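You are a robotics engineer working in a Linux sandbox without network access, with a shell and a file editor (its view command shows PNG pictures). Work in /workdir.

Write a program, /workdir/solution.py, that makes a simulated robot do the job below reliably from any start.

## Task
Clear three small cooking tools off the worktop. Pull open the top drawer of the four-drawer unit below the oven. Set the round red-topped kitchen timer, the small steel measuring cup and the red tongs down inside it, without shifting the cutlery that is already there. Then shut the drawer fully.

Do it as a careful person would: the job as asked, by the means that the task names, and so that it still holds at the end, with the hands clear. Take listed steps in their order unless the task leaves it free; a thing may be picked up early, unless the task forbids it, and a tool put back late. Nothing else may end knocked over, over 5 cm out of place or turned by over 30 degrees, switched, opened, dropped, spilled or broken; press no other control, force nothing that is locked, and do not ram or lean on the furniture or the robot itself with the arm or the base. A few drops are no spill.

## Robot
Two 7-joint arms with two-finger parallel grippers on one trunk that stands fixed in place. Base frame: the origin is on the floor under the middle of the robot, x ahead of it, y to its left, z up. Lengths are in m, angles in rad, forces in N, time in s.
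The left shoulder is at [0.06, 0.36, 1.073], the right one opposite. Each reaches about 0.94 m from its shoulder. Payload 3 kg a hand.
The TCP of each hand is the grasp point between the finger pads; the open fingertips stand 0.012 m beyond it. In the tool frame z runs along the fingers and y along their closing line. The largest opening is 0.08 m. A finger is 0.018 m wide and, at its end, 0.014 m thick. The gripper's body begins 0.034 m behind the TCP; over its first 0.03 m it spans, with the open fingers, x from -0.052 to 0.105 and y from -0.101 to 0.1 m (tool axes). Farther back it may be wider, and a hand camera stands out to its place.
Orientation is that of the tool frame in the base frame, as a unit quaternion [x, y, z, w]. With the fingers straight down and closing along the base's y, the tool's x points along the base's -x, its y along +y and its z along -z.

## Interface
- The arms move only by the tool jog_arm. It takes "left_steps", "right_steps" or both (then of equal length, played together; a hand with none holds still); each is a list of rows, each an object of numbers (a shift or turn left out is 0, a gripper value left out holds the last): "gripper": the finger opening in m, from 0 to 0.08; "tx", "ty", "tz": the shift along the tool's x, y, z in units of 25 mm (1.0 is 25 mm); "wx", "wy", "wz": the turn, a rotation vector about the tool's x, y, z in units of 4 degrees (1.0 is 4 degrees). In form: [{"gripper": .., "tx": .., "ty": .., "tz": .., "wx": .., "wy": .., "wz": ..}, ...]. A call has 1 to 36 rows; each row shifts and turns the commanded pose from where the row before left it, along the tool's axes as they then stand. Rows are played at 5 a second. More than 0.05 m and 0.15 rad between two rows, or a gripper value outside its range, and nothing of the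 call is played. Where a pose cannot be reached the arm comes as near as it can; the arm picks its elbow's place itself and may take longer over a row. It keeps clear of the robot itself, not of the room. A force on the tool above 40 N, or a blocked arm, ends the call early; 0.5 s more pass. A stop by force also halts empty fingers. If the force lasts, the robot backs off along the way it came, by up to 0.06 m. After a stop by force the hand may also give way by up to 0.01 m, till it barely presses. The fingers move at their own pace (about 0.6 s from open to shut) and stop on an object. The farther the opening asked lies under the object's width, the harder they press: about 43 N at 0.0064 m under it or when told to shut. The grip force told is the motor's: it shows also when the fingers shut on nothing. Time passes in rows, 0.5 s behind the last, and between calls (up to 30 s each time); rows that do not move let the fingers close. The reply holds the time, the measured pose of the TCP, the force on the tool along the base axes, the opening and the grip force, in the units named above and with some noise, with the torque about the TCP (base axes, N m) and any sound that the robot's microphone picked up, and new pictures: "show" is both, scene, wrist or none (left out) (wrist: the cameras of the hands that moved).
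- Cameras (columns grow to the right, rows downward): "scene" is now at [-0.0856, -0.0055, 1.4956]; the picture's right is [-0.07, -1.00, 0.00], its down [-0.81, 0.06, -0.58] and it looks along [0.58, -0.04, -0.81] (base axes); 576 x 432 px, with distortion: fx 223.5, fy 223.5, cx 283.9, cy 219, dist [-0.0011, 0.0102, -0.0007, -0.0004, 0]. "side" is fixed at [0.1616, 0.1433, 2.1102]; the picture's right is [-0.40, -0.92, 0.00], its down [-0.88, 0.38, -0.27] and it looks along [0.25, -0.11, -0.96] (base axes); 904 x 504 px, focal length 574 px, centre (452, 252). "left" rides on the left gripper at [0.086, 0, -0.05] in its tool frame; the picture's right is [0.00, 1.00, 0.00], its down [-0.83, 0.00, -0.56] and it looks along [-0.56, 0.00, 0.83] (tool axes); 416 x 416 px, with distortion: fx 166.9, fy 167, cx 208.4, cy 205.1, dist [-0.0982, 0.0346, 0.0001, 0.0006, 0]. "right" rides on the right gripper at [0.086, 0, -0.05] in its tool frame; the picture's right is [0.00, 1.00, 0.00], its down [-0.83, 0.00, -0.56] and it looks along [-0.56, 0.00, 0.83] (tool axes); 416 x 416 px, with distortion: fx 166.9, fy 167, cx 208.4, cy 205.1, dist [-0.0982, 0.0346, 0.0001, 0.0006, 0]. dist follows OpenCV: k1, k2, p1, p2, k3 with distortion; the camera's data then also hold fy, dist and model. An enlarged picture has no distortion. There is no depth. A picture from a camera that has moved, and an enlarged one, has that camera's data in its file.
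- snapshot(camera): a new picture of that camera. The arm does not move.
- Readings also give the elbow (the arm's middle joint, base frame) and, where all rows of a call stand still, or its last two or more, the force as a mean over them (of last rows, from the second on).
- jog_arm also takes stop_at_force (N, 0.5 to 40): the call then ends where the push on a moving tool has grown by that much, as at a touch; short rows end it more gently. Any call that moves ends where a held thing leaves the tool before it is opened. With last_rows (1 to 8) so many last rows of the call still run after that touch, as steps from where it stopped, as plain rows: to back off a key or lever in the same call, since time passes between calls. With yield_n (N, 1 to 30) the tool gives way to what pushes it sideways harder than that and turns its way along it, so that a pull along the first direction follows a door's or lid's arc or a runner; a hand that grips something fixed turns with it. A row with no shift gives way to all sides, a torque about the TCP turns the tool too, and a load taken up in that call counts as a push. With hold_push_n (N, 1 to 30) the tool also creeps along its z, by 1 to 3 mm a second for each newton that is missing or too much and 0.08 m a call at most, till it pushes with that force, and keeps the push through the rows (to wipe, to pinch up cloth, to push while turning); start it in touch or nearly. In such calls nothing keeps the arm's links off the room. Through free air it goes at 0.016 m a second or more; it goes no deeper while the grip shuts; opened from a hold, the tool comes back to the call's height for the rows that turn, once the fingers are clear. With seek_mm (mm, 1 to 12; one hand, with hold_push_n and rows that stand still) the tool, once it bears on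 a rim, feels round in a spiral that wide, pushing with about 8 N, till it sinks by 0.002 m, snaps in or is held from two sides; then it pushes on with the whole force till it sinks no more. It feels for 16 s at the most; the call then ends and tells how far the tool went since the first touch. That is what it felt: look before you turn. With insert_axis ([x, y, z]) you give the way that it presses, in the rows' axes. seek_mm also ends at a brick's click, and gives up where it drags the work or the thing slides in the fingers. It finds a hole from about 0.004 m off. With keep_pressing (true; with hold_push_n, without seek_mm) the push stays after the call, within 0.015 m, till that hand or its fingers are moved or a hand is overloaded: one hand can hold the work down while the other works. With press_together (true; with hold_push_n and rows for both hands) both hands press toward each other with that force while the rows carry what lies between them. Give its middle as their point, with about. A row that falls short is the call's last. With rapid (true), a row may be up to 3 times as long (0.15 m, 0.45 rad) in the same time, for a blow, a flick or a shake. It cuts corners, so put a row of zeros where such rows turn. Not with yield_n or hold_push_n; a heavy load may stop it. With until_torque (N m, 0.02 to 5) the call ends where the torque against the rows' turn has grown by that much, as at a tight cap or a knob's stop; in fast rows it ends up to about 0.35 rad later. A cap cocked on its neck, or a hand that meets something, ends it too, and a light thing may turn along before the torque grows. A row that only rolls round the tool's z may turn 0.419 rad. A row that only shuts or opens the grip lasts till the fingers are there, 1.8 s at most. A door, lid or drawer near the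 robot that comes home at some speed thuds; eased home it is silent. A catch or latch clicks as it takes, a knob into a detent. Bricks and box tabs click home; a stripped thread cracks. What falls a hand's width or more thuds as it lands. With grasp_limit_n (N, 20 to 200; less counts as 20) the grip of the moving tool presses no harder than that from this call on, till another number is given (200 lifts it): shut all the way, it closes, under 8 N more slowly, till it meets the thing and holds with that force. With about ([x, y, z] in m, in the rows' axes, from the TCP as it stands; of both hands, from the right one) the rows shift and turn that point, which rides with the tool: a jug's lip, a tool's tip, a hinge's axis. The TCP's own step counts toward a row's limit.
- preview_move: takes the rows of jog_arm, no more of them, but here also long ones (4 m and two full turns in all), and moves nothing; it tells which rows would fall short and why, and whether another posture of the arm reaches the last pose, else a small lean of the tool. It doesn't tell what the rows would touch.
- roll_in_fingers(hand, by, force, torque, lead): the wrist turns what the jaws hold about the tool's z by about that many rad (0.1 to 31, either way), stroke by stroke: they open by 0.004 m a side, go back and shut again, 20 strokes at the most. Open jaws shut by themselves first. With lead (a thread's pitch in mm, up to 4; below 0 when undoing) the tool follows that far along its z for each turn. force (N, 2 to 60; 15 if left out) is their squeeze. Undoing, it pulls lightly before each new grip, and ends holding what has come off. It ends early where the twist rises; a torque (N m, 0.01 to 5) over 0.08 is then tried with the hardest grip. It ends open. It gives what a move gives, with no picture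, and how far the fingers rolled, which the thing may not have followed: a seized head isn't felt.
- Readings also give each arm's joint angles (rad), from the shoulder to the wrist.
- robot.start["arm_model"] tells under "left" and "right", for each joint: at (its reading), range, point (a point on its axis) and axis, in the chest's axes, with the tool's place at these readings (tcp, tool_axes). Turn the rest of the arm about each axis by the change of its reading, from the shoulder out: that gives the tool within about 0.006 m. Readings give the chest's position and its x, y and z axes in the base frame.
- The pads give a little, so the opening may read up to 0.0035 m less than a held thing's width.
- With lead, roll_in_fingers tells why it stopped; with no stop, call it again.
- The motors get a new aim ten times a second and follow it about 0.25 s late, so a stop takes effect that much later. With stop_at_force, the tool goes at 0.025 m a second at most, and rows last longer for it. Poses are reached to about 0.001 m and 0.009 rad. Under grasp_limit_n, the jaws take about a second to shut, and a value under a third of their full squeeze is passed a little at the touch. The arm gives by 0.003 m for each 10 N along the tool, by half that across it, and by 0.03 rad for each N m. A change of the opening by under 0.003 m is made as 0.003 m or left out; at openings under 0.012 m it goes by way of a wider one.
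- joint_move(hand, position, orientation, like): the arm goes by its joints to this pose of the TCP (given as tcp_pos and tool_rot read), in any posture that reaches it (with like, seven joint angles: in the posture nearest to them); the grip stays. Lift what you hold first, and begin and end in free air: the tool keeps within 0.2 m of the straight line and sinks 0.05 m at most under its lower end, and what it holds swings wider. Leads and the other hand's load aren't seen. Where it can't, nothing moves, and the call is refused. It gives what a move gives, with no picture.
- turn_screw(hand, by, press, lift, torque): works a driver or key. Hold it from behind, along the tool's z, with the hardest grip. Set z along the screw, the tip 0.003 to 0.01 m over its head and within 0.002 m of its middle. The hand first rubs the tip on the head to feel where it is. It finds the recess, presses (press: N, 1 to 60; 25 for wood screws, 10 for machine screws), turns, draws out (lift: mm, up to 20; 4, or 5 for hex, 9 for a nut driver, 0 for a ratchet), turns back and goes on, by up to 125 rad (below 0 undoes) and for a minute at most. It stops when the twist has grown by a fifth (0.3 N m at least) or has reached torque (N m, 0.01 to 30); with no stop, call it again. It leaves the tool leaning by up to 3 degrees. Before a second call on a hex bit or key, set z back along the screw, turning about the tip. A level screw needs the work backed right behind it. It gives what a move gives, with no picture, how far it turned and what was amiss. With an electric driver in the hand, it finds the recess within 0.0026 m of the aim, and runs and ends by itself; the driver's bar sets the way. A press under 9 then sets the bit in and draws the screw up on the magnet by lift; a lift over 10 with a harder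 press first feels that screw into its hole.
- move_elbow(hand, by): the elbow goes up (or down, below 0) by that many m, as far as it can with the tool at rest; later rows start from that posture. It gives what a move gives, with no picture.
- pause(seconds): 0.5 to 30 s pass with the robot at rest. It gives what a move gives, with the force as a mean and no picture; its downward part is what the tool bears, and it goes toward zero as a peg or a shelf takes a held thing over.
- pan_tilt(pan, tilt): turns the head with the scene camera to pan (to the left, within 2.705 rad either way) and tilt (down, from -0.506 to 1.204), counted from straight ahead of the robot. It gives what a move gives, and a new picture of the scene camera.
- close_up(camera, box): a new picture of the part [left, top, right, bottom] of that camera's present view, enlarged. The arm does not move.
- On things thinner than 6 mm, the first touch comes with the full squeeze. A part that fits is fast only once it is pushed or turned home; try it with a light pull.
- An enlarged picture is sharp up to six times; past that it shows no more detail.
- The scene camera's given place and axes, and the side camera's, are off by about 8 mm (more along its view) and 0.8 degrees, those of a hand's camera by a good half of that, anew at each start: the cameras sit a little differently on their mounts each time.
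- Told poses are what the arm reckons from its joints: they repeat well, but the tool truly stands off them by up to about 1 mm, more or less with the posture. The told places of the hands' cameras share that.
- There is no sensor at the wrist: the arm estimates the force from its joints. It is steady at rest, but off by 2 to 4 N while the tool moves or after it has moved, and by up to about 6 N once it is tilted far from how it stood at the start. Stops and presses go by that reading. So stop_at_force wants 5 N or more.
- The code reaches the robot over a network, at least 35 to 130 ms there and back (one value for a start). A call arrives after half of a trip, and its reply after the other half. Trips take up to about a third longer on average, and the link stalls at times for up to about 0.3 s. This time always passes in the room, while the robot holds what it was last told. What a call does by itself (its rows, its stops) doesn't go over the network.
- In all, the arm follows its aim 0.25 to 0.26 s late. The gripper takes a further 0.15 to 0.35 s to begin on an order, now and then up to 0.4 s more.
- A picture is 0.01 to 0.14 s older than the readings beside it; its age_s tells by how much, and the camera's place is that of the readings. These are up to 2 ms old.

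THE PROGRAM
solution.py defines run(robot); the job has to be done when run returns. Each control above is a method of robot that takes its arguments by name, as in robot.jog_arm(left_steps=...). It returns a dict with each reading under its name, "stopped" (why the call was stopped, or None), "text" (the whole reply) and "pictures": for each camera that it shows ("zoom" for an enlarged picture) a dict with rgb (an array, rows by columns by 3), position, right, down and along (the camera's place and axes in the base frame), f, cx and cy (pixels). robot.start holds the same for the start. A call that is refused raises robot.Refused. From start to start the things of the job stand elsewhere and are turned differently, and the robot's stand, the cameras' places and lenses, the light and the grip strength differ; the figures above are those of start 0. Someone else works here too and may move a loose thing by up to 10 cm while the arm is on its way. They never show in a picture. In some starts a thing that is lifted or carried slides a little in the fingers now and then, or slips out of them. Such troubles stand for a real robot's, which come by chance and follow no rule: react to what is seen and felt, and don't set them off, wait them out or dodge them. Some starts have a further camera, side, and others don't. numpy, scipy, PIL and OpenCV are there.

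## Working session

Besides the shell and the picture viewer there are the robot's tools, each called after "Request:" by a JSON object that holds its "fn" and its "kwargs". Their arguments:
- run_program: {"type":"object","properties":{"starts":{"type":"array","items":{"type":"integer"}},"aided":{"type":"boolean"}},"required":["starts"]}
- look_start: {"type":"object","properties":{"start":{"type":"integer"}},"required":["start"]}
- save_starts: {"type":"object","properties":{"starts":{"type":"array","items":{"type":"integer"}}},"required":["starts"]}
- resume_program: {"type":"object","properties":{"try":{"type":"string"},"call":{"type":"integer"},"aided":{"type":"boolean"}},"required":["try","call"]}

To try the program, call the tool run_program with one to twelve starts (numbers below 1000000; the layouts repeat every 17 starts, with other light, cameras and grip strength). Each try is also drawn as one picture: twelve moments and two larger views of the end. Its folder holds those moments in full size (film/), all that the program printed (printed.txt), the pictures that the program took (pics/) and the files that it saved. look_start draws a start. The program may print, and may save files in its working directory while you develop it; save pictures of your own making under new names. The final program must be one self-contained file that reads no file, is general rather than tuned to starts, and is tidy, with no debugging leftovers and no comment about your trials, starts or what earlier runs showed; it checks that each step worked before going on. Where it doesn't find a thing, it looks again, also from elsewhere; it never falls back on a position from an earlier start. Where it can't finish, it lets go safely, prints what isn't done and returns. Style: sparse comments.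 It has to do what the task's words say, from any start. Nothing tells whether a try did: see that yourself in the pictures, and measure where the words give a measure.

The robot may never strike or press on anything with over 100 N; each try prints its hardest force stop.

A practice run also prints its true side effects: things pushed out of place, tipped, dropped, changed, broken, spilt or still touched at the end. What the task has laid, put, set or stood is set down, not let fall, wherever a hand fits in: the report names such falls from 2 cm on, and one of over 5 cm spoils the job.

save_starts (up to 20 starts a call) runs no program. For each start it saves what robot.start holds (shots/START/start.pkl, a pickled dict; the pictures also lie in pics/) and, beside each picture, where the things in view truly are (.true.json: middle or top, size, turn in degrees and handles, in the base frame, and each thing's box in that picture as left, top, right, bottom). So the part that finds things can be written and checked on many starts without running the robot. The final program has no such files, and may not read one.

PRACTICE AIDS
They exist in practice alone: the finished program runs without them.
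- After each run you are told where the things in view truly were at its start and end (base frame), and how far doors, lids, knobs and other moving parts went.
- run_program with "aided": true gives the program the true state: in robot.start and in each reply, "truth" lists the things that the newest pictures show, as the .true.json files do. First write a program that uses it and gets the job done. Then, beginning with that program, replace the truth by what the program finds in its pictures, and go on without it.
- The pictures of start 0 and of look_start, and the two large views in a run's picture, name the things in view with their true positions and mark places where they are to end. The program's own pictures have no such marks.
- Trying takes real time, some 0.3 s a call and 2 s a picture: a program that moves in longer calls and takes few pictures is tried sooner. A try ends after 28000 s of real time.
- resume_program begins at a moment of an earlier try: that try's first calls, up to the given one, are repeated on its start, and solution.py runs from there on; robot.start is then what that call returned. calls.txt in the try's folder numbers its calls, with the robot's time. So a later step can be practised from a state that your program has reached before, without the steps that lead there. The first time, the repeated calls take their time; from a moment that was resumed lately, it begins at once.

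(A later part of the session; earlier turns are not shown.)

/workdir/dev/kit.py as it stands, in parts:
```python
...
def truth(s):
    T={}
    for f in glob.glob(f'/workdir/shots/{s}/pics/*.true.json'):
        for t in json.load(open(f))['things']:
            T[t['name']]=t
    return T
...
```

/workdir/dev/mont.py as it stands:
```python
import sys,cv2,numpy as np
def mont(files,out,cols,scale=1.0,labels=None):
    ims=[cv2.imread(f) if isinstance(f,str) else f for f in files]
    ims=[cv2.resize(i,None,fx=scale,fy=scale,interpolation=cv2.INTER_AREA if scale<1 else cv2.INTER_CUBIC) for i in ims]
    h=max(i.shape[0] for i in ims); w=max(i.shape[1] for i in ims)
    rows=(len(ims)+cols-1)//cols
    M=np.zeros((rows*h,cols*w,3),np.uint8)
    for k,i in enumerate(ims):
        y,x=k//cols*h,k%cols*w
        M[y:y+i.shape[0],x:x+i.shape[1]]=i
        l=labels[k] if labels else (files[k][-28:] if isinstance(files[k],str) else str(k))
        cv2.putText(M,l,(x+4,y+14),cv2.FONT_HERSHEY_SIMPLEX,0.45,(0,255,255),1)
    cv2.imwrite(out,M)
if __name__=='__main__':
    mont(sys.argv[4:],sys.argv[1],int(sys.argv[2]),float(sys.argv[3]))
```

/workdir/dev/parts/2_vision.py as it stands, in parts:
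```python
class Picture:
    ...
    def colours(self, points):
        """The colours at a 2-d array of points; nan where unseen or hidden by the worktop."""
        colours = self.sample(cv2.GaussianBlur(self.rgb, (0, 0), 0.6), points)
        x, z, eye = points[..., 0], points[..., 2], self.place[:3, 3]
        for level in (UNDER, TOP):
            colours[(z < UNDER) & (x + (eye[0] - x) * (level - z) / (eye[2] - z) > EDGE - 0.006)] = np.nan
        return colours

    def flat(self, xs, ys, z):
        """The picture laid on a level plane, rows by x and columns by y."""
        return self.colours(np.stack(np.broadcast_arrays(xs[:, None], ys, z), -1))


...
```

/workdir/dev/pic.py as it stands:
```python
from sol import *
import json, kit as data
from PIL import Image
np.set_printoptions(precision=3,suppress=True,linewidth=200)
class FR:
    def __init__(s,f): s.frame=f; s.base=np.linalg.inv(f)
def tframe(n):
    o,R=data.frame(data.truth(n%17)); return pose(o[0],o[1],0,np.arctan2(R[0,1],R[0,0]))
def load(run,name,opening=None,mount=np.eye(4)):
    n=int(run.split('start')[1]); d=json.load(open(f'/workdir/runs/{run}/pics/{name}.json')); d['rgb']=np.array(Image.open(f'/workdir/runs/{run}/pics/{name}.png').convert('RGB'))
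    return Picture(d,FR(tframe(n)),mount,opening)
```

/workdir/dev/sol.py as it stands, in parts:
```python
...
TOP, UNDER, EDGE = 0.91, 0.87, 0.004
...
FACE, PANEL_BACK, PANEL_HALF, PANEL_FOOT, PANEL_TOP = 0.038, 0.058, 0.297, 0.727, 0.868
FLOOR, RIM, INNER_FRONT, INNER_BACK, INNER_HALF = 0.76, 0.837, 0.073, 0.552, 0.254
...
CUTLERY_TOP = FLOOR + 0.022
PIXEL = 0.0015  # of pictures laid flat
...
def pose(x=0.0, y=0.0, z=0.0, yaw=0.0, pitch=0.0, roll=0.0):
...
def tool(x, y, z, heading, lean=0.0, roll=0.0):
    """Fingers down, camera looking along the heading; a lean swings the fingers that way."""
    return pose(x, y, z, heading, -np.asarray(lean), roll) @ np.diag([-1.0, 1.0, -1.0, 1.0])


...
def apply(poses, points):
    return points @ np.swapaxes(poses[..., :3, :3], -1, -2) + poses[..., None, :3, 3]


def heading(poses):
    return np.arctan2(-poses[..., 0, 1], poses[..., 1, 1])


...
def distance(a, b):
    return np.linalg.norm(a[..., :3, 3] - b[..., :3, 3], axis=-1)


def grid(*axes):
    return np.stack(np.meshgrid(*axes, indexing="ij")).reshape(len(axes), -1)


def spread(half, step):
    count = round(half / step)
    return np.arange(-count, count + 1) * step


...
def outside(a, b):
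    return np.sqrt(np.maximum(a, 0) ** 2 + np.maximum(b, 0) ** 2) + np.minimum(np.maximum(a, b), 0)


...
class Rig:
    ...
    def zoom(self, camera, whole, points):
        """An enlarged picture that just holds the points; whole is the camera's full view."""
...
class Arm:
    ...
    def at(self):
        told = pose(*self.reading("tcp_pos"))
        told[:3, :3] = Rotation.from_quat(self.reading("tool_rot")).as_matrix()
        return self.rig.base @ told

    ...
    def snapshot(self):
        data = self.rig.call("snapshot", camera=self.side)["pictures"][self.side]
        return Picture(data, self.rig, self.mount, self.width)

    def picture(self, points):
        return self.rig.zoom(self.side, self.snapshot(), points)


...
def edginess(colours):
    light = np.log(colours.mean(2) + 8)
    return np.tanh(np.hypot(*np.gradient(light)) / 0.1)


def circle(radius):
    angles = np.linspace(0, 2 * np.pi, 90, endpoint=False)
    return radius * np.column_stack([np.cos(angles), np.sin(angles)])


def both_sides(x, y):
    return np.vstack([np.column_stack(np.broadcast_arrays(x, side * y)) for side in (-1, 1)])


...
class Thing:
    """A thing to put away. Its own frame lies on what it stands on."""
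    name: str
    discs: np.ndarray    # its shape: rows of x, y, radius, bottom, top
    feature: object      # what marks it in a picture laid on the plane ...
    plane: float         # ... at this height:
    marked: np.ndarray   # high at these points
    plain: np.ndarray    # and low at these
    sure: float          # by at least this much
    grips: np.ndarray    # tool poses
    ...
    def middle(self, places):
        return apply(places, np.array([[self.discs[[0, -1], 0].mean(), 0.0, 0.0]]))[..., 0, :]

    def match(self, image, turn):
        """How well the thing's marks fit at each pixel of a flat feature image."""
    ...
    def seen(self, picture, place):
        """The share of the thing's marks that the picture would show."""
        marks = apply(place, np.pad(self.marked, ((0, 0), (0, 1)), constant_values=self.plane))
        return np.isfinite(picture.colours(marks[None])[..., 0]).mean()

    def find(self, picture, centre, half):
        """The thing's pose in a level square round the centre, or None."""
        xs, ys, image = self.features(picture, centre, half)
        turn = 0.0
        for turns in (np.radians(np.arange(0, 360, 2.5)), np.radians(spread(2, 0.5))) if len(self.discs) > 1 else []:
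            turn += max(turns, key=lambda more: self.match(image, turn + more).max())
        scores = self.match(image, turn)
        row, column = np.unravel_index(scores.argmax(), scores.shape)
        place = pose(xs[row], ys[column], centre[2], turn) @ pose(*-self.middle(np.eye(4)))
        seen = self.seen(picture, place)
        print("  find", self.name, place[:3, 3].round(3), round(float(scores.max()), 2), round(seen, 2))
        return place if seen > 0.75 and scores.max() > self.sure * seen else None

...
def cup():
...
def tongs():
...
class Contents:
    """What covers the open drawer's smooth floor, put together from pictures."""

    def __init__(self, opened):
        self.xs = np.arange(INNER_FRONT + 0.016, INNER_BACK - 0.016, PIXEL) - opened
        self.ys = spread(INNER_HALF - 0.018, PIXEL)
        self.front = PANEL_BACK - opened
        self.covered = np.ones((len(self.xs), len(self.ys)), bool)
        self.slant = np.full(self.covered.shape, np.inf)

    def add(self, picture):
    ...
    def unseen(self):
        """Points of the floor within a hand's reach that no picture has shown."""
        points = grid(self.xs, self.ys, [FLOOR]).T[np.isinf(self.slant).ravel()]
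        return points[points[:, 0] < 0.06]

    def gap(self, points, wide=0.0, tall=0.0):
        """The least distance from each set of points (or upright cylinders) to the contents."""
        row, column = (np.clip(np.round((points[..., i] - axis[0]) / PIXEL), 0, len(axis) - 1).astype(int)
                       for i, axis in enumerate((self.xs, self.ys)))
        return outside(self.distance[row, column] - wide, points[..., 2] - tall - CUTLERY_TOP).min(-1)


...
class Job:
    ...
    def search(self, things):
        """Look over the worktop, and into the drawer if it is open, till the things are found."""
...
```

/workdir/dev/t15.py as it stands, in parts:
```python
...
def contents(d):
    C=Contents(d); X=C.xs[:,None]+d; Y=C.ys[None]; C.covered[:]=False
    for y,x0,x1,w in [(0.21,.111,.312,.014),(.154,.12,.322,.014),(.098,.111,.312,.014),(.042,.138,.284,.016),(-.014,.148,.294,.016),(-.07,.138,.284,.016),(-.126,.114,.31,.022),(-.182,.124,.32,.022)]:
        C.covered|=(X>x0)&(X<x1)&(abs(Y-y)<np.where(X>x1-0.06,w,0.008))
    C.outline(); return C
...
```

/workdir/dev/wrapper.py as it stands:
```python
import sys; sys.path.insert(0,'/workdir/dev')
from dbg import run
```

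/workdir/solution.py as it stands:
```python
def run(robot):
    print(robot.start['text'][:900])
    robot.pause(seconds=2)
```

Request:
{"fn": "resume_program", "kwargs": {"try": "015_start12", "call": 79}}

```text
start 12: the program ran to its end; ended at 142 s after 1 calls; force stops 0; side effects: egg timer/top is still touched; picture: runs/016_start12/film.png
truly, at the start (base frame, m): top drawer middle [0.938, 0.281, 0.779], slid to 0.0 (shut 0.0, open 0.475); kitchen timer middle [0.536, 0.409, 0.927], turned 6.0 degrees; measuring cup middle [0.406, 0.689, 0.936], turned -155.0 degrees; tongs middle [0.745, 0.453, 0.925], turned 45.0 degrees; dial middle [0.536, 0.409, 0.958], turned to 0.0 degrees (shut 0.0, open 355.0)
truly, at the end (base frame, m): top drawer middle [0.605, -0.053, 0.779], slid to 0.4718 (shut 0.0, open 0.475); kitchen timer middle [0.684, 0.089, 0.778], turned 39.0 degrees; top drawer inside top [0.651, -0.006, 0.76], turned -45.0 degrees; measuring cup middle [0.406, 0.689, 0.936], turned -155.0 degrees; tongs middle [0.745, 0.453, 0.925], turned 45.0 degrees; dial middle [0.684, 0.089, 0.808], turned to 3.3 degrees (shut 0.0, open 355.0); teaspoon middle [0.551, -0.047, 0.767], turned 42.0 degrees; teaspoon middle [0.598, -0.08, 0.767], turned 45.0 degrees; fork middle [0.511, -0.008, 0.771], turned 48.0 degrees; fork middle [0.479, 0.039, 0.771], turned 45.0 degrees; teaspoon middle [0.63, -0.127, 0.767], turned 48.0 degrees; fork middle [0.432, 0.071, 0.771], turned 42.0 degrees; spoon middle [0.67, -0.166, 0.769], turned 42.0 degrees; pot holder middle [0.933, 0.106, 0.916]; spoon middle [0.716, -0.199, 0.769], turned 45.0 degrees; second drawer middle [0.938, 0.281, 0.635], slid to 0.0 (shut 0.0, open 0.475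)
truly, parts that move: top drawer slides from 0 (shut) to 475 (open) mm: 0 at the start, 0 to 471.8 on the way, 471.8 at the end; dial turns from 0 (shut) to 355 (open) degrees: 0 at the start, 0 to 3.6 on the way, 3.3 at the end; oven door turns from 0 (shut) to 88 (open) degrees: 0 at the start, 0 to 0 on the way, 0 at the end; second drawer slides from 0 (shut) to 475 (open) mm: 0 at the start, 0 to 0 on the way, 0 at the end; third drawer slides from 0 (shut) to 475 (open) mm: 0 at the start, 0 to 0 on the way, 0 at the end
time_s: 139.2
left_tcp_pos: [0.6796, 0.0991, 0.8365]
left_tool_rot: [-0.309, 0.942, 0.036, 0.127]
left_force: [0.9, 0.4, 4.9]
left_ft_torque: [0.01, -0.12, -0.07]
left_gripper_width: 0.0
left_gripper_force: 21.3
left_joint angles: [0.267, 0.649, 0.169, 1.806, -0.574, 0.623, 1.489]
left_elbow: [0.3029, 0.2789, 1.2749]
right_tcp_pos: [0.3997, -0.3601, 1.277]
right_tool_rot: [0.0, 1.0, -0.001, 0.0]
right_force: [-0.3, 3.5, 4.2]
right_ft_torque: [-0.4, 0.01, 0.0]
right_gripper_width: 0.08
right_gripper_force: 0.1
right_joint angles: [0.019, -0.649, -0.012, 2.149, -0.009, 1.642, 0.01]
right_elbow: [-0.0649, -0.363, 1.375]
left joints allow a turn about the tool's z of: [5.411, -1.396]
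chest position: [-0.0002, -0.0001, 1.0728]
chest axes: [[1.0, 0.0, 0.0001], [0.0, 1.0, 0.0001], [-0.0001, -0.0001, 1.0]]
head pan, tilt: [0.099, 0.752]
stopped in row 5 (left hand): the held thing left the tool;
```

```bash
cd /workdir/runs; cp ../dev/wrapper.py ../solution.py; python3 ../dev/mont.py ../dev/m1.png 4 0.75 015_start9/pics/091_right.png 014_start1/pics/119_left.png 014_start1/pics/127_left.png $(ls 015_start10/pics/*_left.png | sed -n '/14[0-9]_/p' | tail -1)
```

```text
(no output)
```

View /workdir/dev/m1.png

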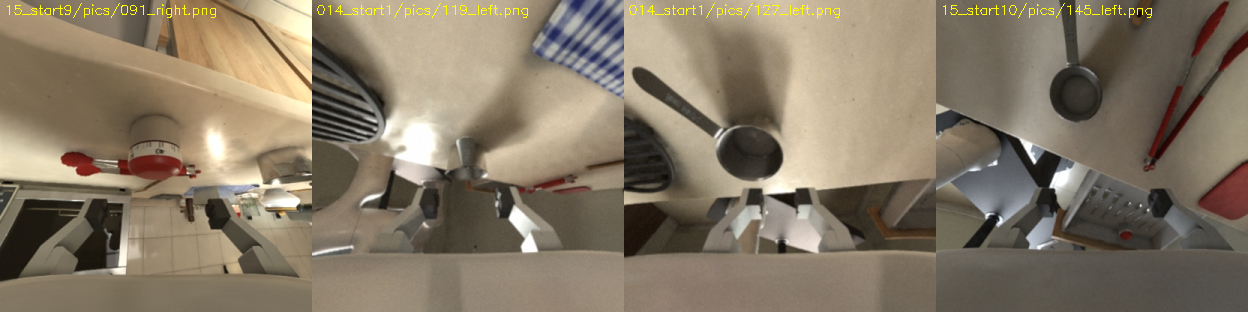

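```bash
cd /workdir; sed -n '68,77p' runs/013_start5/calls.txt; cat > solution.py <<'EOF'
import numpy as np
def run(robot):
    def show(r):
        for t in r.get('truth') or []:
            if t['name']=='kitchen timer': print(r['time_s'], np.round(r['left_tcp_pos'],3), t['centre'], t['yaw'], round(float(np.linalg.norm(np.array(t['centre'])-r['left_tcp_pos'])),3), r['stopped'])
    show(robot.snapshot(camera='left'))
    for i in range(7):
        r=robot.jog_arm(left_steps=[{'tz':0.4}],stop_at_force=8,show='wrist'); show(r)
        if r['stopped']: break
EOF
```

```text
68 117.9 s joint_move
69 119.6 s joint_move
70 121.3 s joint_move
71 122.2 s jog_arm
72 122.3 s snapshot
73 122.5 s preview_move
74 124.9 s jog_arm
75 125.7 s jog_arm
76 128.1 s jog_arm
77 130.3 s joint_move
```

Request:
{"fn": "resume_program", "kwargs": {"try": "013_start5", "call": 72, "aided": true}}

```text
start 5: the program crashed; ended at 122 s after 1 calls; force stops 0; side effects: none; picture: runs/017_start5/film.png
truly, at the start (base frame, m): top drawer middle [0.973, 0.246, 0.779], slid to 0.0 (shut 0.0, open 0.475); kitchen timer middle [0.662, 0.363, 0.927], turned 15.0 degrees; measuring cup middle [0.502, 0.626, 0.936], turned -93.0 degrees; tongs middle [0.735, 0.46, 0.925], turned -45.0 degrees; dial middle [0.662, 0.363, 0.958], turned to 0.0 degrees (shut 0.0, open 355.0)
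truly, at the end (base frame, m): top drawer middle [0.642, -0.086, 0.779], slid to 0.4681 (shut 0.0, open 0.475); kitchen timer middle [0.662, 0.363, 0.927], turned 15.0 degrees; top drawer inside top [0.689, -0.039, 0.76], turned -45.0 degrees; measuring cup middle [0.502, 0.626, 0.936], turned -93.0 degrees; tongs middle [0.735, 0.46, 0.925], turned -45.0 degrees; dial middle [0.662, 0.363, 0.958], turned to 0.0 degrees (shut 0.0, open 355.0); wooden spatula middle [0.848, 0.623, 0.916], turned 39.0 degrees; fork middle [0.47, 0.039, 0.771], turned 42.0 degrees; fork middle [0.517, 0.006, 0.771], turned 45.0 degrees; pot holder middle [0.969, 0.071, 0.916]
truly, parts that move: top drawer slides from 0 (shut) to 475 (open) mm: 0 at the start, 0 to 468.1 on the way, 468.1 at the end; dial turns from 0 (shut) to 355 (open) degrees: 0 at the start, 0 to 0 on the way, 0 at the end; oven door turns from 0 (shut) to 88 (open) degrees: 0 at the start, 0 to 0 on the way, 0 at the end; second drawer slides from 0 (shut) to 475 (open) mm: 0 at the start, 0 to 0 on the way, 0 at the end; third drawer slides from 0 (shut) to 475 (open) mm: 0 at the start, 0 to 0 on the way, 0 at the end
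Traceback (most recent call last):
  File "solution.py", line 6, in run
    show(robot.snapshot(camera='left'))
    ~~~~^^^^^^^^^^^^^^^^^^^^^^^^^^^^^^^
  File "solution.py", line 5, in show
    if t['name']=='kitchen timer': print(r['time_s'], np.round(r['left_tcp_pos'],3), t['centre'], t['yaw'], round(float(np.linalg.norm(np.array(t['centre'])-r['left_tcp_pos'])),3), r['stopped'])
                                         ~^^^^^^^^^^
KeyError: 'time_s'
```

```bash
cd /workdir; cp dev/wrapper.py solution.py; cd dev; grep -h "find the tongs" ../runs/015_start8/log.txt ../runs/015_start14/log.txt; grep "TRUE tongs" ../runs/015_start8/log.txt ../runs/015_start14/log.txt; ls ../runs/015_start14/pics | grep "zoom.png" | tr '\n' ' '; cat > t16.py <<'EOF'
from pic import *
import glob
T=tongs(); ims=[]
for run,place in [('015_start8',None),('015_start14',None)]:
    n=int(run.split('start')[1]); t=data.truth(n%17)['tongs']; F=tframe(n); c=apply(np.linalg.inv(F),np.array([t['centre']]))[0]
    name=sorted(glob.glob(f'/workdir/runs/{run}/pics/*zoom.png'))[-2].split('/')[-1][:-4]
    p=load(run,name); P=T.find(p,np.array([c[0],c[1],TOP]),0.2); print(name,p.place[:3,3],P[:3,3])
    a=np.arange(-0.03,0.29,0.0003); b=np.arange(-0.055,0.055,0.0003)
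    pts=apply(P,np.stack(np.broadcast_arrays(a[None,:],b[:,None],0.018),-1))
    im=np.clip(np.nan_to_num(p.colours(pts))*1.3,0,255).astype(np.uint8).copy()
    for x in np.arange(0,0.28,0.02):
        u=int((x-a[0])/0.0003); cv2.putText(im,'%.2f'%x,(u-12,12),0,0.35,(255,255,0))
        for y in np.arange(-0.04,0.041,0.01): cv2.circle(im,(u,int((y-b[0])/0.0003)),1,(0,255,255),-1)
    ims.append(im)
Image.fromarray(np.vstack(ims)).save('m1.png')
EOF
python3 t16.py
```

```text
 30.6 #23   find the tongs [0.047 0.429 0.91 ] 0.95 1.0
188.7 #102   find the tongs [0.05  0.429 0.91 ] 0.97 1.0
 26.3 #22   find the tongs [0.337 0.211 0.91 ] 0.85 1.0
193.0 #108   find the tongs [0.339 0.209 0.91 ] 0.98 1.0
../runs/015_start8/log.txt:  0.0 #0   TRUE tongs [0.184 0.462 0.925] yaw 6 tilt 0
../runs/015_start8/log.txt:226.3 #120   TRUE tongs [ 0.387 -0.083  0.775] yaw -65 tilt 0
../runs/015_start14/log.txt:  0.0 #0   TRUE tongs [0.203 0.218 0.925] yaw 171 tilt 0
../runs/015_start14/log.txt:240.5 #130   TRUE tongs [ 0.363 -0.099  0.775] yaw 106 tilt 0
009_zoom.png 015_zoom.png 020_zoom.png 022_zoom.png 025_zoom.png 062_zoom.png 068_zoom.png 074_zoom.png 097_zoom.png 100_zoom.png 126_zoom.png 131_zoom.png 158_zoom.png   find the tongs [0.047 0.433 0.91 ] 0.96 1.0
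126_zoom [0.18  0.442 1.156] [0.047 0.433 0.91 ]
  find the tongs [0.336 0.213 0.91 ] 0.97 1.0
131_zoom [0.178 0.228 1.161] [0.336 0.213 0.91 ]
```

View /workdir/dev/m1.png

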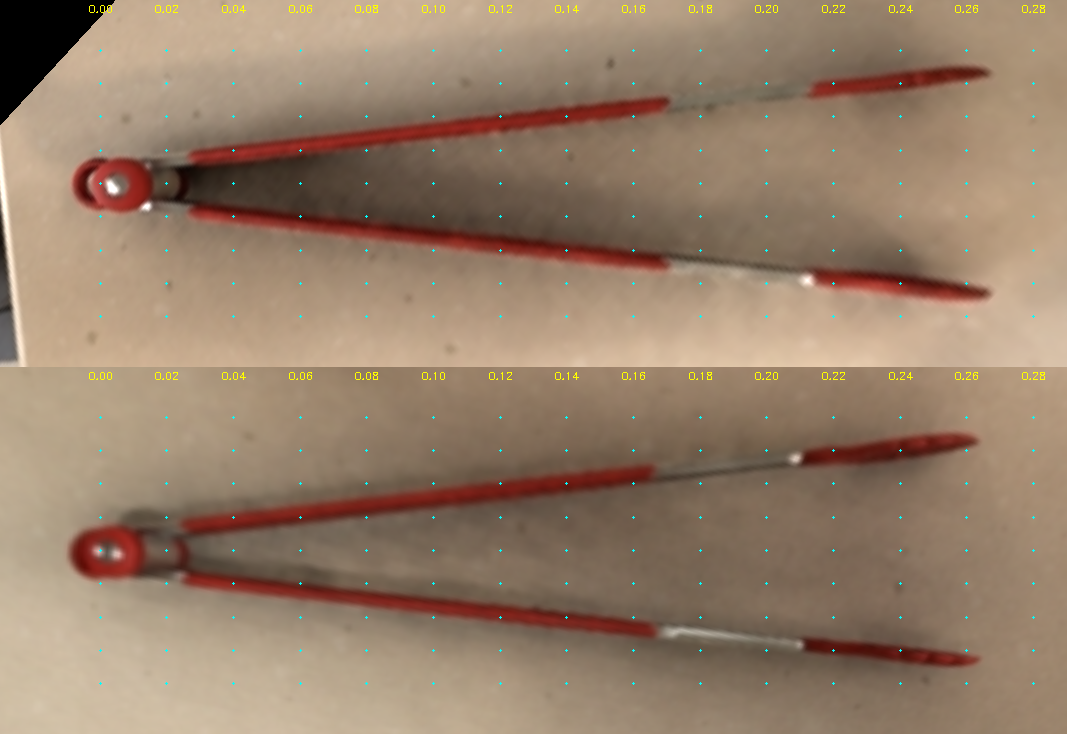

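```bash
cd /workdir/dev; cat > cups.py <<'EOF'
from pic import *
import glob,re,os
def cases(runs):
    """(run, picture name, true cup place, in drawer) for the zooms following each TRUE line."""
    out=[]
    for run in runs:
        log=open(f'/workdir/runs/{run}/log.txt').read().split('\n'); calls=[l.split() for l in open(f'/workdir/runs/{run}/calls.txt') if l[0].isdigit()]
        zooms=sorted(os.path.basename(f)[:-4] for f in glob.glob(f'/workdir/runs/{run}/pics/*zoom.png')); zc=[int(c[0]) for c in calls if c[-1]=='close_up']
        Z=dict(zip(zc,zooms)); cur=None
        for l in log:
            m=re.search(r'TRUE measuring cup \[(.*)\] yaw (\S+)',l)
            if m: cur=(np.array(m[1].split(),float),np.radians(float(m[2])))
            m=re.search(r'#(\d+)\s+(shows|find) the measuring cup',l)
            if m and int(m[1]) in Z: out.append((run,Z[int(m[1])],cur))
    return out
D={}
def opened(run):
    return {1:.4672,2:.4612,3:.4613,4:.4698,6:.3253,7:.4713,8:.4684,9:.4641,10:.4305,11:.4672,12:.4718,13:.4698,14:.4626,15:.467,16:.4701,5:.4681,0:.466}[int(run.split('start')[1])%17]
RUNS=[os.path.basename(r) for r in sorted(glob.glob('/workdir/runs/01[345]_*'))]
if __name__=='__main__':
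    from mont import mont
    ims=[];L=[]
    for run,name,(c,yaw) in cases(RUNS):
        if c[2]<UNDER:
            p=load(run,name); c=c-[opened(run),0,0]; xs=c[0]+spread(0.1,0.001); ys=c[1]+spread(0.1,0.001)
            ims.append(np.nan_to_num(p.flat(xs,ys,FLOOR+0.051)).astype(np.uint8)[...,::-1].copy()); L.append(run[4:])
    mont(ims,'m1.png',6,1.0,L)
EOF
python3 cups.py
```

```text
(no output)
```

View /workdir/dev/m1.png

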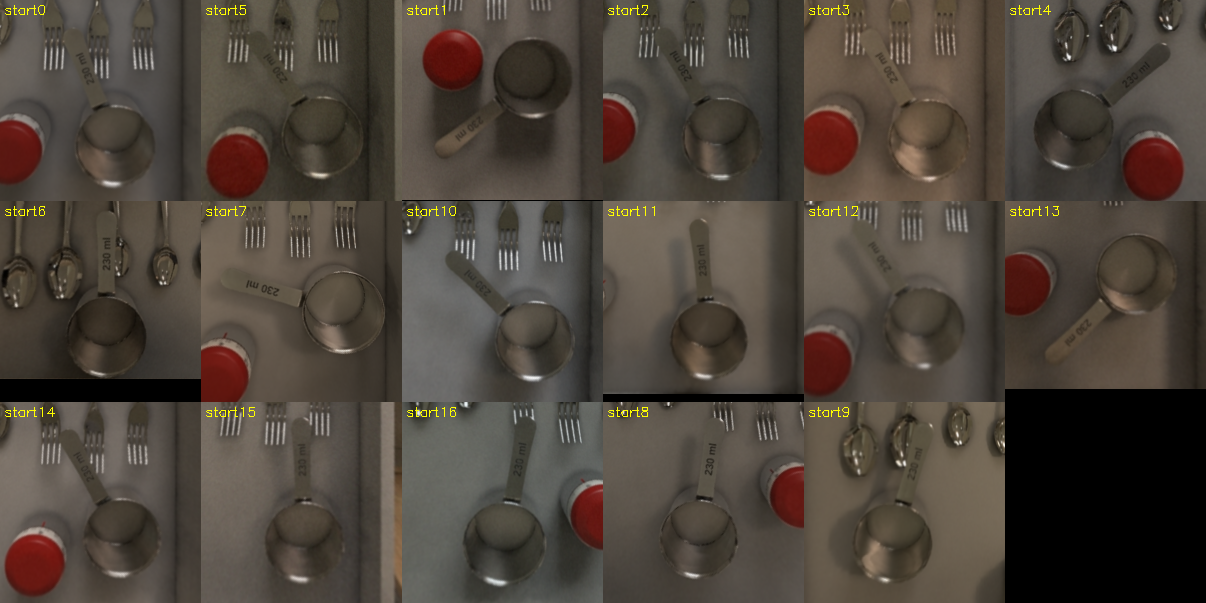

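```bash
cd /workdir/dev; cat > t17.py <<'EOF'
from cups import *
import sol; sol.print=lambda *a:None
C=cup()
ang=np.linspace(0,2*np.pi,90,endpoint=False); h=np.linspace(0.05,0.112,30)
def model(r,w):
    pts=np.vstack([circle(r),both_sides(h,w)]); nor=np.r_[ang,np.full(60,np.pi/2)]; return pts,nor
def orient(col,cap,blur):
    light=np.log(col.mean(2)+8); gx,gy=np.gradient(light); z=(gx+1j*gy)**2
    z=np.nan_to_num(z)
    if blur: z=cv2.GaussianBlur(z.real,(0,0),blur)+1j*cv2.GaussianBlur(z.imag,(0,0),blur)
    return z/(np.abs(z)+cap**2)
def omatch(z,turn,pts,nor):
    p=(pts-C.middle(np.eye(4))[:2])@pose(yaw=turn)[:2,:2].T; half=int(np.abs(p).max()/PIXEL)+2
    k=np.zeros((2*half+1,)*2,complex); np.add.at(k,tuple(np.round(p/PIXEL).astype(int).T+half),np.exp(2j*(nor+turn))/len(p))
    f=lambda a,b:cv2.filter2D(a.astype(np.float32),-1,b.astype(np.float32),borderType=cv2.BORDER_CONSTANT)
    return f(z.real,k.real)+f(z.imag,k.imag)
R={}
for run,name,(c,yaw) in cases(RUNS)[::2]:
    p=load(run,name); inside=c[2]<UNDER; c=c-[opened(run)*inside,0,0]; z0=FLOOR if inside else TOP
    P=pose(c[0],c[1],z0,yaw)@pose(-0.0435); m=C.middle(P); xs=m[0]+spread(0.3,PIXEL); ys=m[1]+spread(0.3,PIXEL); col=p.flat(xs,ys,z0+0.051)
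    bowl=lambda t:(np.array([xs[:,None]+0*ys,0*xs[:,None]+ys])-0.058*np.array([np.cos(t),np.sin(t)])[:,None,None]-P[:2,3,None,None])
    seen=C.seen(p,P)
    for key in ['old',(0.01,0),(0.02,0),(0.02,0.7),(0.04,0.7)]:
        if key=='old': im=np.nan_to_num(edginess(col)).astype(np.float32); f=lambda t:C.match(im,t)
        else: z=orient(col,*key); f=lambda t:omatch(z,t,*model(0.0385,0.0095))
        n=len(xs)//2; true=max(f(yaw+d)[n-6:n+7,n-6:n+7].max() for d in (-0.03,0,0.03)); false=0; wrong=0
        for t in np.radians(np.arange(0,360,7.5)):
            s=f(t); far=np.hypot(*bowl(t))>0.03; false=max(false,s[far].max())
            if abs((t-yaw+np.pi)%(2*np.pi)-np.pi)>0.2: wrong=max(wrong,s[~far].max())
        R.setdefault(key,[]).append((inside,seen,true,false,wrong))
for k,v in R.items():
    v=np.array(v)
    for ins in (0,1):
        w=v[(v[:,0]==ins)]; g=w[w[:,1]>0.9]
        print(k,ins,len(g),'true',np.percentile(g[:,2],[0,10,50]),'false',np.percentile(w[:,3],[50,90,100]),'true-wrongturn',np.percentile(g[:,2]-g[:,4],[0,10,50]))
EOF
time python3 t17.py
```

```text
old 0 26 true [0.234 0.446 0.626] false [0.311 0.355 0.396] true-wrongturn [-0.082  0.053  0.142]
old 1 7 true [0.297 0.345 0.477] false [0.276 0.312 0.321] true-wrongturn [-0.105 -0.062  0.036]
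(0.01, 0) 0 26 true [0.292 0.556 0.808] false [0.515 0.589 0.659] true-wrongturn [-0.158  0.089  0.221]
(0.01, 0) 1 7 true [0.563 0.576 0.683] false [0.502 0.543 0.565] true-wrongturn [0.026 0.03  0.05 ]
(0.02, 0) 0 26 true [0.277 0.54  0.786] false [0.465 0.545 0.577] true-wrongturn [-0.167  0.089  0.234]
(0.02, 0) 1 7 true [0.506 0.511 0.649] false [0.444 0.478 0.508] true-wrongturn [0.001 0.012 0.054]
(0.02, 0.7) 0 26 true [0.276 0.664 0.885] false [0.497 0.575 0.634] true-wrongturn [-0.21   0.12   0.237]
(0.02, 0.7) 1 7 true [0.577 0.633 0.827] false [0.477 0.583 0.623] true-wrongturn [0.013 0.043 0.069]
(0.04, 0.7) 0 26 true [0.259 0.594 0.822] false [0.446 0.511 0.567] true-wrongturn [-0.158  0.074  0.229]
(0.04, 0.7) 1 7 true [0.439 0.5   0.713] false [0.364 0.493 0.512] true-wrongturn [-0.03  -0.014  0.104]
real	3m49.327s
user	3m40.801s
sys	0m0.435s
```

```bash
cd /workdir/dev; cp -r parts parts_v1; cp sol.py sol_v1.py; cat > parts/4_things.py <<'EOF'


def redness(colours):
    red, green = colours[..., 0], colours[..., 1]
    return np.clip(((red - green) / (red + green + 20) - 0.22) / 0.2, 0, 1)


def edginess(colours):
    light = np.log(colours.mean(2) + 8)
    return np.tanh(np.hypot(*np.gradient(light)) / 0.1)


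def circle(radius):
    angles = np.linspace(0, 2 * np.pi, 90, endpoint=False)
    return radius * np.column_stack([np.cos(angles), np.sin(angles)])


def both_sides(x, y):
    return np.vstack([np.column_stack(np.broadcast_arrays(x, side * y)) for side in (-1, 1)])


def discs(centres, radius, bottom, top):
    return np.column_stack(np.broadcast_arrays(*np.transpose(centres), radius, bottom, top))


def cylinders(shape, places):
    x, y, radius, bottom, top = shape.T
    points = apply(places, np.column_stack([x, y, (bottom + top) / 2]))
    return dict(points=points, wide=radius, tall=(top - bottom) / 2)


@dataclass(eq=False)
class Thing:
    """A thing to put away. Its own frame lies on what it stands on."""
    name: str
    shape: np.ndarray    # upright discs, with any hollow filled
    outline: np.ndarray  # and with the hollow left open
    balance: float       # x of its centre of mass
    feature: object      # what marks it in a picture laid on the plane ...
    plane: float         # ... at this height:
    marked: np.ndarray   # high at these points
    plain: np.ndarray    # and low at these
    sure: float          # by at least this much
    grips: np.ndarray
    place: np.ndarray = None
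    stored: bool = False

    @property
    def in_drawer(self):
        return self.place is not None and self.place[2, 3] < UNDER

    def solids(self, place):
        x, y, z = apply(place, self.shape[:, :3] * [1, 1, 0]).T
        return np.column_stack([x, x, y, y, z + self.shape[:, 3], z + self.shape[:, 4], self.shape[:, 2]])

    def gap(self, places, solids):
        return gap(solids=solids, **cylinders(self.shape, places))

    def middle(self, places):
        return (places @ pose(self.balance))[..., :3, 3]

    def place_at(self, x, y, z, turn):
        return pose(x, y, z, turn) @ pose(-self.balance)

    def match(self, image, turn):
        """How well the thing's marks fit with its middle at each pixel of a flat feature image."""
        marks = [(points - [self.balance, 0]) @ pose(yaw=turn)[:2, :2].T for points in (self.marked, self.plain)]
        half = int(np.abs(np.vstack(marks)).max() / PIXEL) + 2
        kernel = np.zeros((2 * half + 1,) * 2, np.float32)
        for points, sign in zip(marks, (1, -1)):
            np.add.at(kernel, tuple(np.round(points / PIXEL).astype(int).T + half), sign / len(points))
        return cv2.filter2D(image, -1, kernel, borderType=cv2.BORDER_CONSTANT)

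    def features(self, picture, centre, half):
        xs, ys = (at + spread(half, PIXEL) for at in centre[:2])
        return xs, ys, np.nan_to_num(self.feature(picture.flat(xs, ys, centre[2] + self.plane))).astype(np.float32)

    def seen(self, picture, place):
        """The share of the thing's marks that the picture would show."""
        marks = apply(place, np.pad(self.marked, ((0, 0), (0, 1)), constant_values=self.plane))
        return np.isfinite(picture.colours(marks[None])[..., 0]).mean()

    def find(self, picture, centre, half):
        """The thing's pose in a level square round the centre, or None."""
        xs, ys, image = self.features(picture, centre, half)
        turn = 0.0
        if len(self.shape) > 1:
            for turns in (np.arange(0, 360, 2.5), spread(2, 0.5)):
                turn = max(turn + np.radians(turns), key=lambda angle: self.match(image, angle).max())
        scores = self.match(image, turn)
        row, column = np.unravel_index(scores.argmax(), scores.shape)
        place = self.place_at(xs[row], ys[column], centre[2], turn)
        seen = self.seen(picture, place)
        print("  find", self.name, place[:3, 3].round(3), round(float(scores.max()), 2), round(seen, 2))
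        return place if seen > 0.75 and scores.max() > self.sure * (1 + seen) / 2 else None

    def is_gone(self, picture):
        """Whether the picture shows the thing's place well, and the thing not there."""
        xs, _, image = self.features(picture, self.middle(self.place), 0.18)
        middle = slice(len(xs) // 2 - 4, len(xs) // 2 + 5)
        fit = self.match(image, heading(self.place))[middle, middle].max()
        seen = self.seen(picture, self.place)
        print("  shows", self.name, round(float(fit), 2), round(seen, 2))
        return seen > 0.45 and fit < 0.55 * self.sure * seen


def grips(poses, opening, width, cost, squeezes=False):
    """Tool poses with the opening to go on with, the width then held and whether the thing closes up."""
    table = np.zeros(len(poses), [("pose", float, (4, 4)), ("opening", float), ("width", float), ("cost", float),
                                  ("squeezes", bool)])
    table["pose"], table["opening"], table["width"], table["squeezes"] = poses, opening, width, squeezes
    rise = poses[:, 2, 0]  # a lean that lowers the camera spoils its view
    table["cost"] = cost + 0.25 * rise ** 2 + 0.15 * (rise < -0.1)
    return table


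def leans(*degrees):
    return np.radians([0, *degrees, *-np.array(degrees)])


def timer():
    shape = discs([[0, 0]], 0.031, 0, 0.058)
    turn, lean = grid(np.radians(np.arange(0, 360, 15)), leans(15, 30, 42, 54))
    return Thing("the timer", shape, shape, 0.0, redness, 0.053,
                 np.vstack([circle(r) for r in (0.012, 0.02, 0.024, 0.026)]),
                 np.vstack([circle(r) for r in (0.031, 0.033, 0.036)]), 0.62,
                 grips(tool(0, 0, 0.032 + 0.011 * np.minimum(np.abs(lean), 0.9), turn, lean), 0.08, 0.062, 0.0))


def cup():
    along, turn, lean = grid([0.072, 0.092, 0.11], [0, np.pi], leans(15, 30, 45))
    by_handle = grips(tool(along, 0, 0.05, turn, lean), 0.046, 0.019, along - 0.07)
    angle, turn, lean = grid(np.radians(np.arange(45, 316, 22.5)), [-np.pi / 2, np.pi / 2], leans(20, 35))
    by_rim = grips(pose(yaw=angle) @ tool(0.037, 0, 0.043, turn, lean), 0.026, 0.004, 0.25)
    shape = np.vstack([discs([[0, 0]], 0.039, 0, 0.052),
                       discs([[x, 0] for x in np.linspace(0.05, 0.116, 6)], 0.011, 0.048, 0.052)])
    handle = np.linspace(0.047, 0.115, 40)
    return Thing("the measuring cup", shape, shape, 0.02, edginess, 0.051,
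                 np.vstack([circle(0.038), circle(0.039), both_sides(handle, 0.0095)]),
                 np.vstack([circle(0.045), circle(0.048), both_sides(handle, 0.016)]), 0.4,
                 np.concatenate([by_handle, by_rim]))


def tongs():
    flare = 0.107

    def half(along):
        return 0.0053 + flare * along

    def arms(along, out=0.0):
        return both_sides(along, half(along) + out)

    along, turn, lean = grid([0.04, 0.065, 0.09, 0.12, 0.15], [0, np.pi], leans(15, 30, 45))
    by_both = grips(tool(along, 0, 0.018, turn, lean), 2 * half(along) + 0.022, 0.013, 15 * (along - 0.11) ** 2, True)
    along, side, turn, lean = grid([0.125, 0.155, 0.237], [-1, 1], [0, np.pi], leans(15, 30, 45))
    by_one = grips(tool(along, side * half(along), np.where(along > 0.2, 0.027, 0.02), turn + side * flare, lean),
                   0.018, 0.004, 0.15 + 10 * (along - 0.13) ** 2)
    spine, red, steel = np.r_[0:0.24:0.02], np.r_[0.028:0.166:0.002, 0.22:0.262:0.002], np.r_[0.176:0.208:0.002]
    shape = np.vstack([discs([[x, 0] for x in spine], np.maximum(half(spine) + 0.004, 0.012), 0, 0.03),
                       discs(arms(np.array([0.235, 0.248, 0.261])), 0.007, 0, 0.03)])
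    return Thing("the tongs", shape, discs(arms(np.r_[-0.005:0.27:0.01]), 0.003, 0, 0.03), 0.13, redness, 0.018,
                 np.vstack([arms(red), circle(0.006)[::5]]),
                 np.vstack([arms(red, 0.011), arms(steel), arms(red[40:], -0.011)]), 0.55,
                 np.concatenate([by_both, by_one]))


class Contents:
    """What covers the open drawer's smooth floor, put together from pictures."""

    def __init__(self, opened):
        self.xs = np.arange(INNER_FRONT + 0.016, INNER_BACK - 0.016, PIXEL) - opened
        self.ys = spread(INNER_HALF - 0.018, PIXEL)
        self.front = PANEL_BACK - opened
        self.covered = np.ones((len(self.xs), len(self.ys)), bool)
        self.slant = np.full(self.covered.shape, np.inf)
        self.distance = np.zeros(self.covered.shape)

    def add(self, picture):
        light = np.log(picture.flat(self.xs, self.ys, FLOOR + 0.008).mean(2) + 8)
        detail = np.abs(cv2.GaussianBlur(light, (5, 5), 0.7) - cv2.GaussianBlur(light, (9, 9), 1.6))
        x, y, z = picture.place[:3, 3]
        in_front = self.xs + (x - self.xs) * (PANEL_TOP - FLOOR) / (z - FLOOR) < self.front + 0.008
        slant = np.hypot(0.5 * (self.xs[:, None] - x), self.ys - y)
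        better = np.isfinite(detail) & ~in_front[:, None] & (slant < self.slant)
        if better.any():
            self.covered[better] = detail[better] > max(0.016, 7 * np.median(detail[better]))
            self.slant[better] = slant[better]
        self.outline()

    def outline(self):
        joined = cv2.morphologyEx(self.covered.astype(np.uint8), cv2.MORPH_CLOSE, np.ones((15, 5)))
        _, labels, stats, _ = cv2.connectedComponentsWithStats(joined)
        joined[stats[labels, cv2.CC_STAT_AREA] < 50] = 0
        self.distance = cv2.distanceTransform(1 - joined, cv2.DIST_L2, 5) * PIXEL

    def unseen(self):
        """Points of the floor within a hand's reach that no picture has shown."""
        points = grid(self.xs, self.ys, [FLOOR]).T[np.isinf(self.slant).ravel()]
        return points[points[:, 0] < 0.06]

    def gap(self, points, wide=0.0, tall=0.0):
        """The least distance from each set of points (or upright cylinders) to the contents."""
        row, column = (np.clip(np.round((points[..., i] - axis[0]) / PIXEL), 0, len(axis) - 1).astype(int)
                       for i, axis in enumerate((self.xs, self.ys)))
        return outside(self.distance[row, column] - wide, points[..., 2] - tall - CUTLERY_TOP).min(-1)
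EOF
cat t4.py | head -40
```

```text
from sol import *; import kit,pickle,time
class FakeRobot:
    class Refused(Exception): pass
    def __init__(s,n): s.start=pickle.load(open(f'/workdir/shots/{n}/start.pkl','rb'))
def true_frame(n):
    o,R=kit.frame(kit.truth(n%17)); return pose(o[0],o[1],0,np.arctan2(R[0,1],R[0,0]))
def err(F,n):
    E=np.linalg.inv(true_frame(n))@F; return np.round([E[0,3]*1000,E[1,3]*1000,np.degrees(heading(E))],1)
if __name__=='__main__':
  for n in range(34):
    rig=Rig(FakeRobot(n)); p=Picture(rig.state['pictures']['scene'],rig); t=time.time()
    e,s=find_counter(p); u,s2=find_unit(p,e)
    print(n,err(e,n),round(s,2),err(u,n),round(s2,2),round(time.time()-t,1))
  a=Arm(rig,'left'); print(a.forward(a.REST)[0].round(3), len(PALM), len(FINGER))
```

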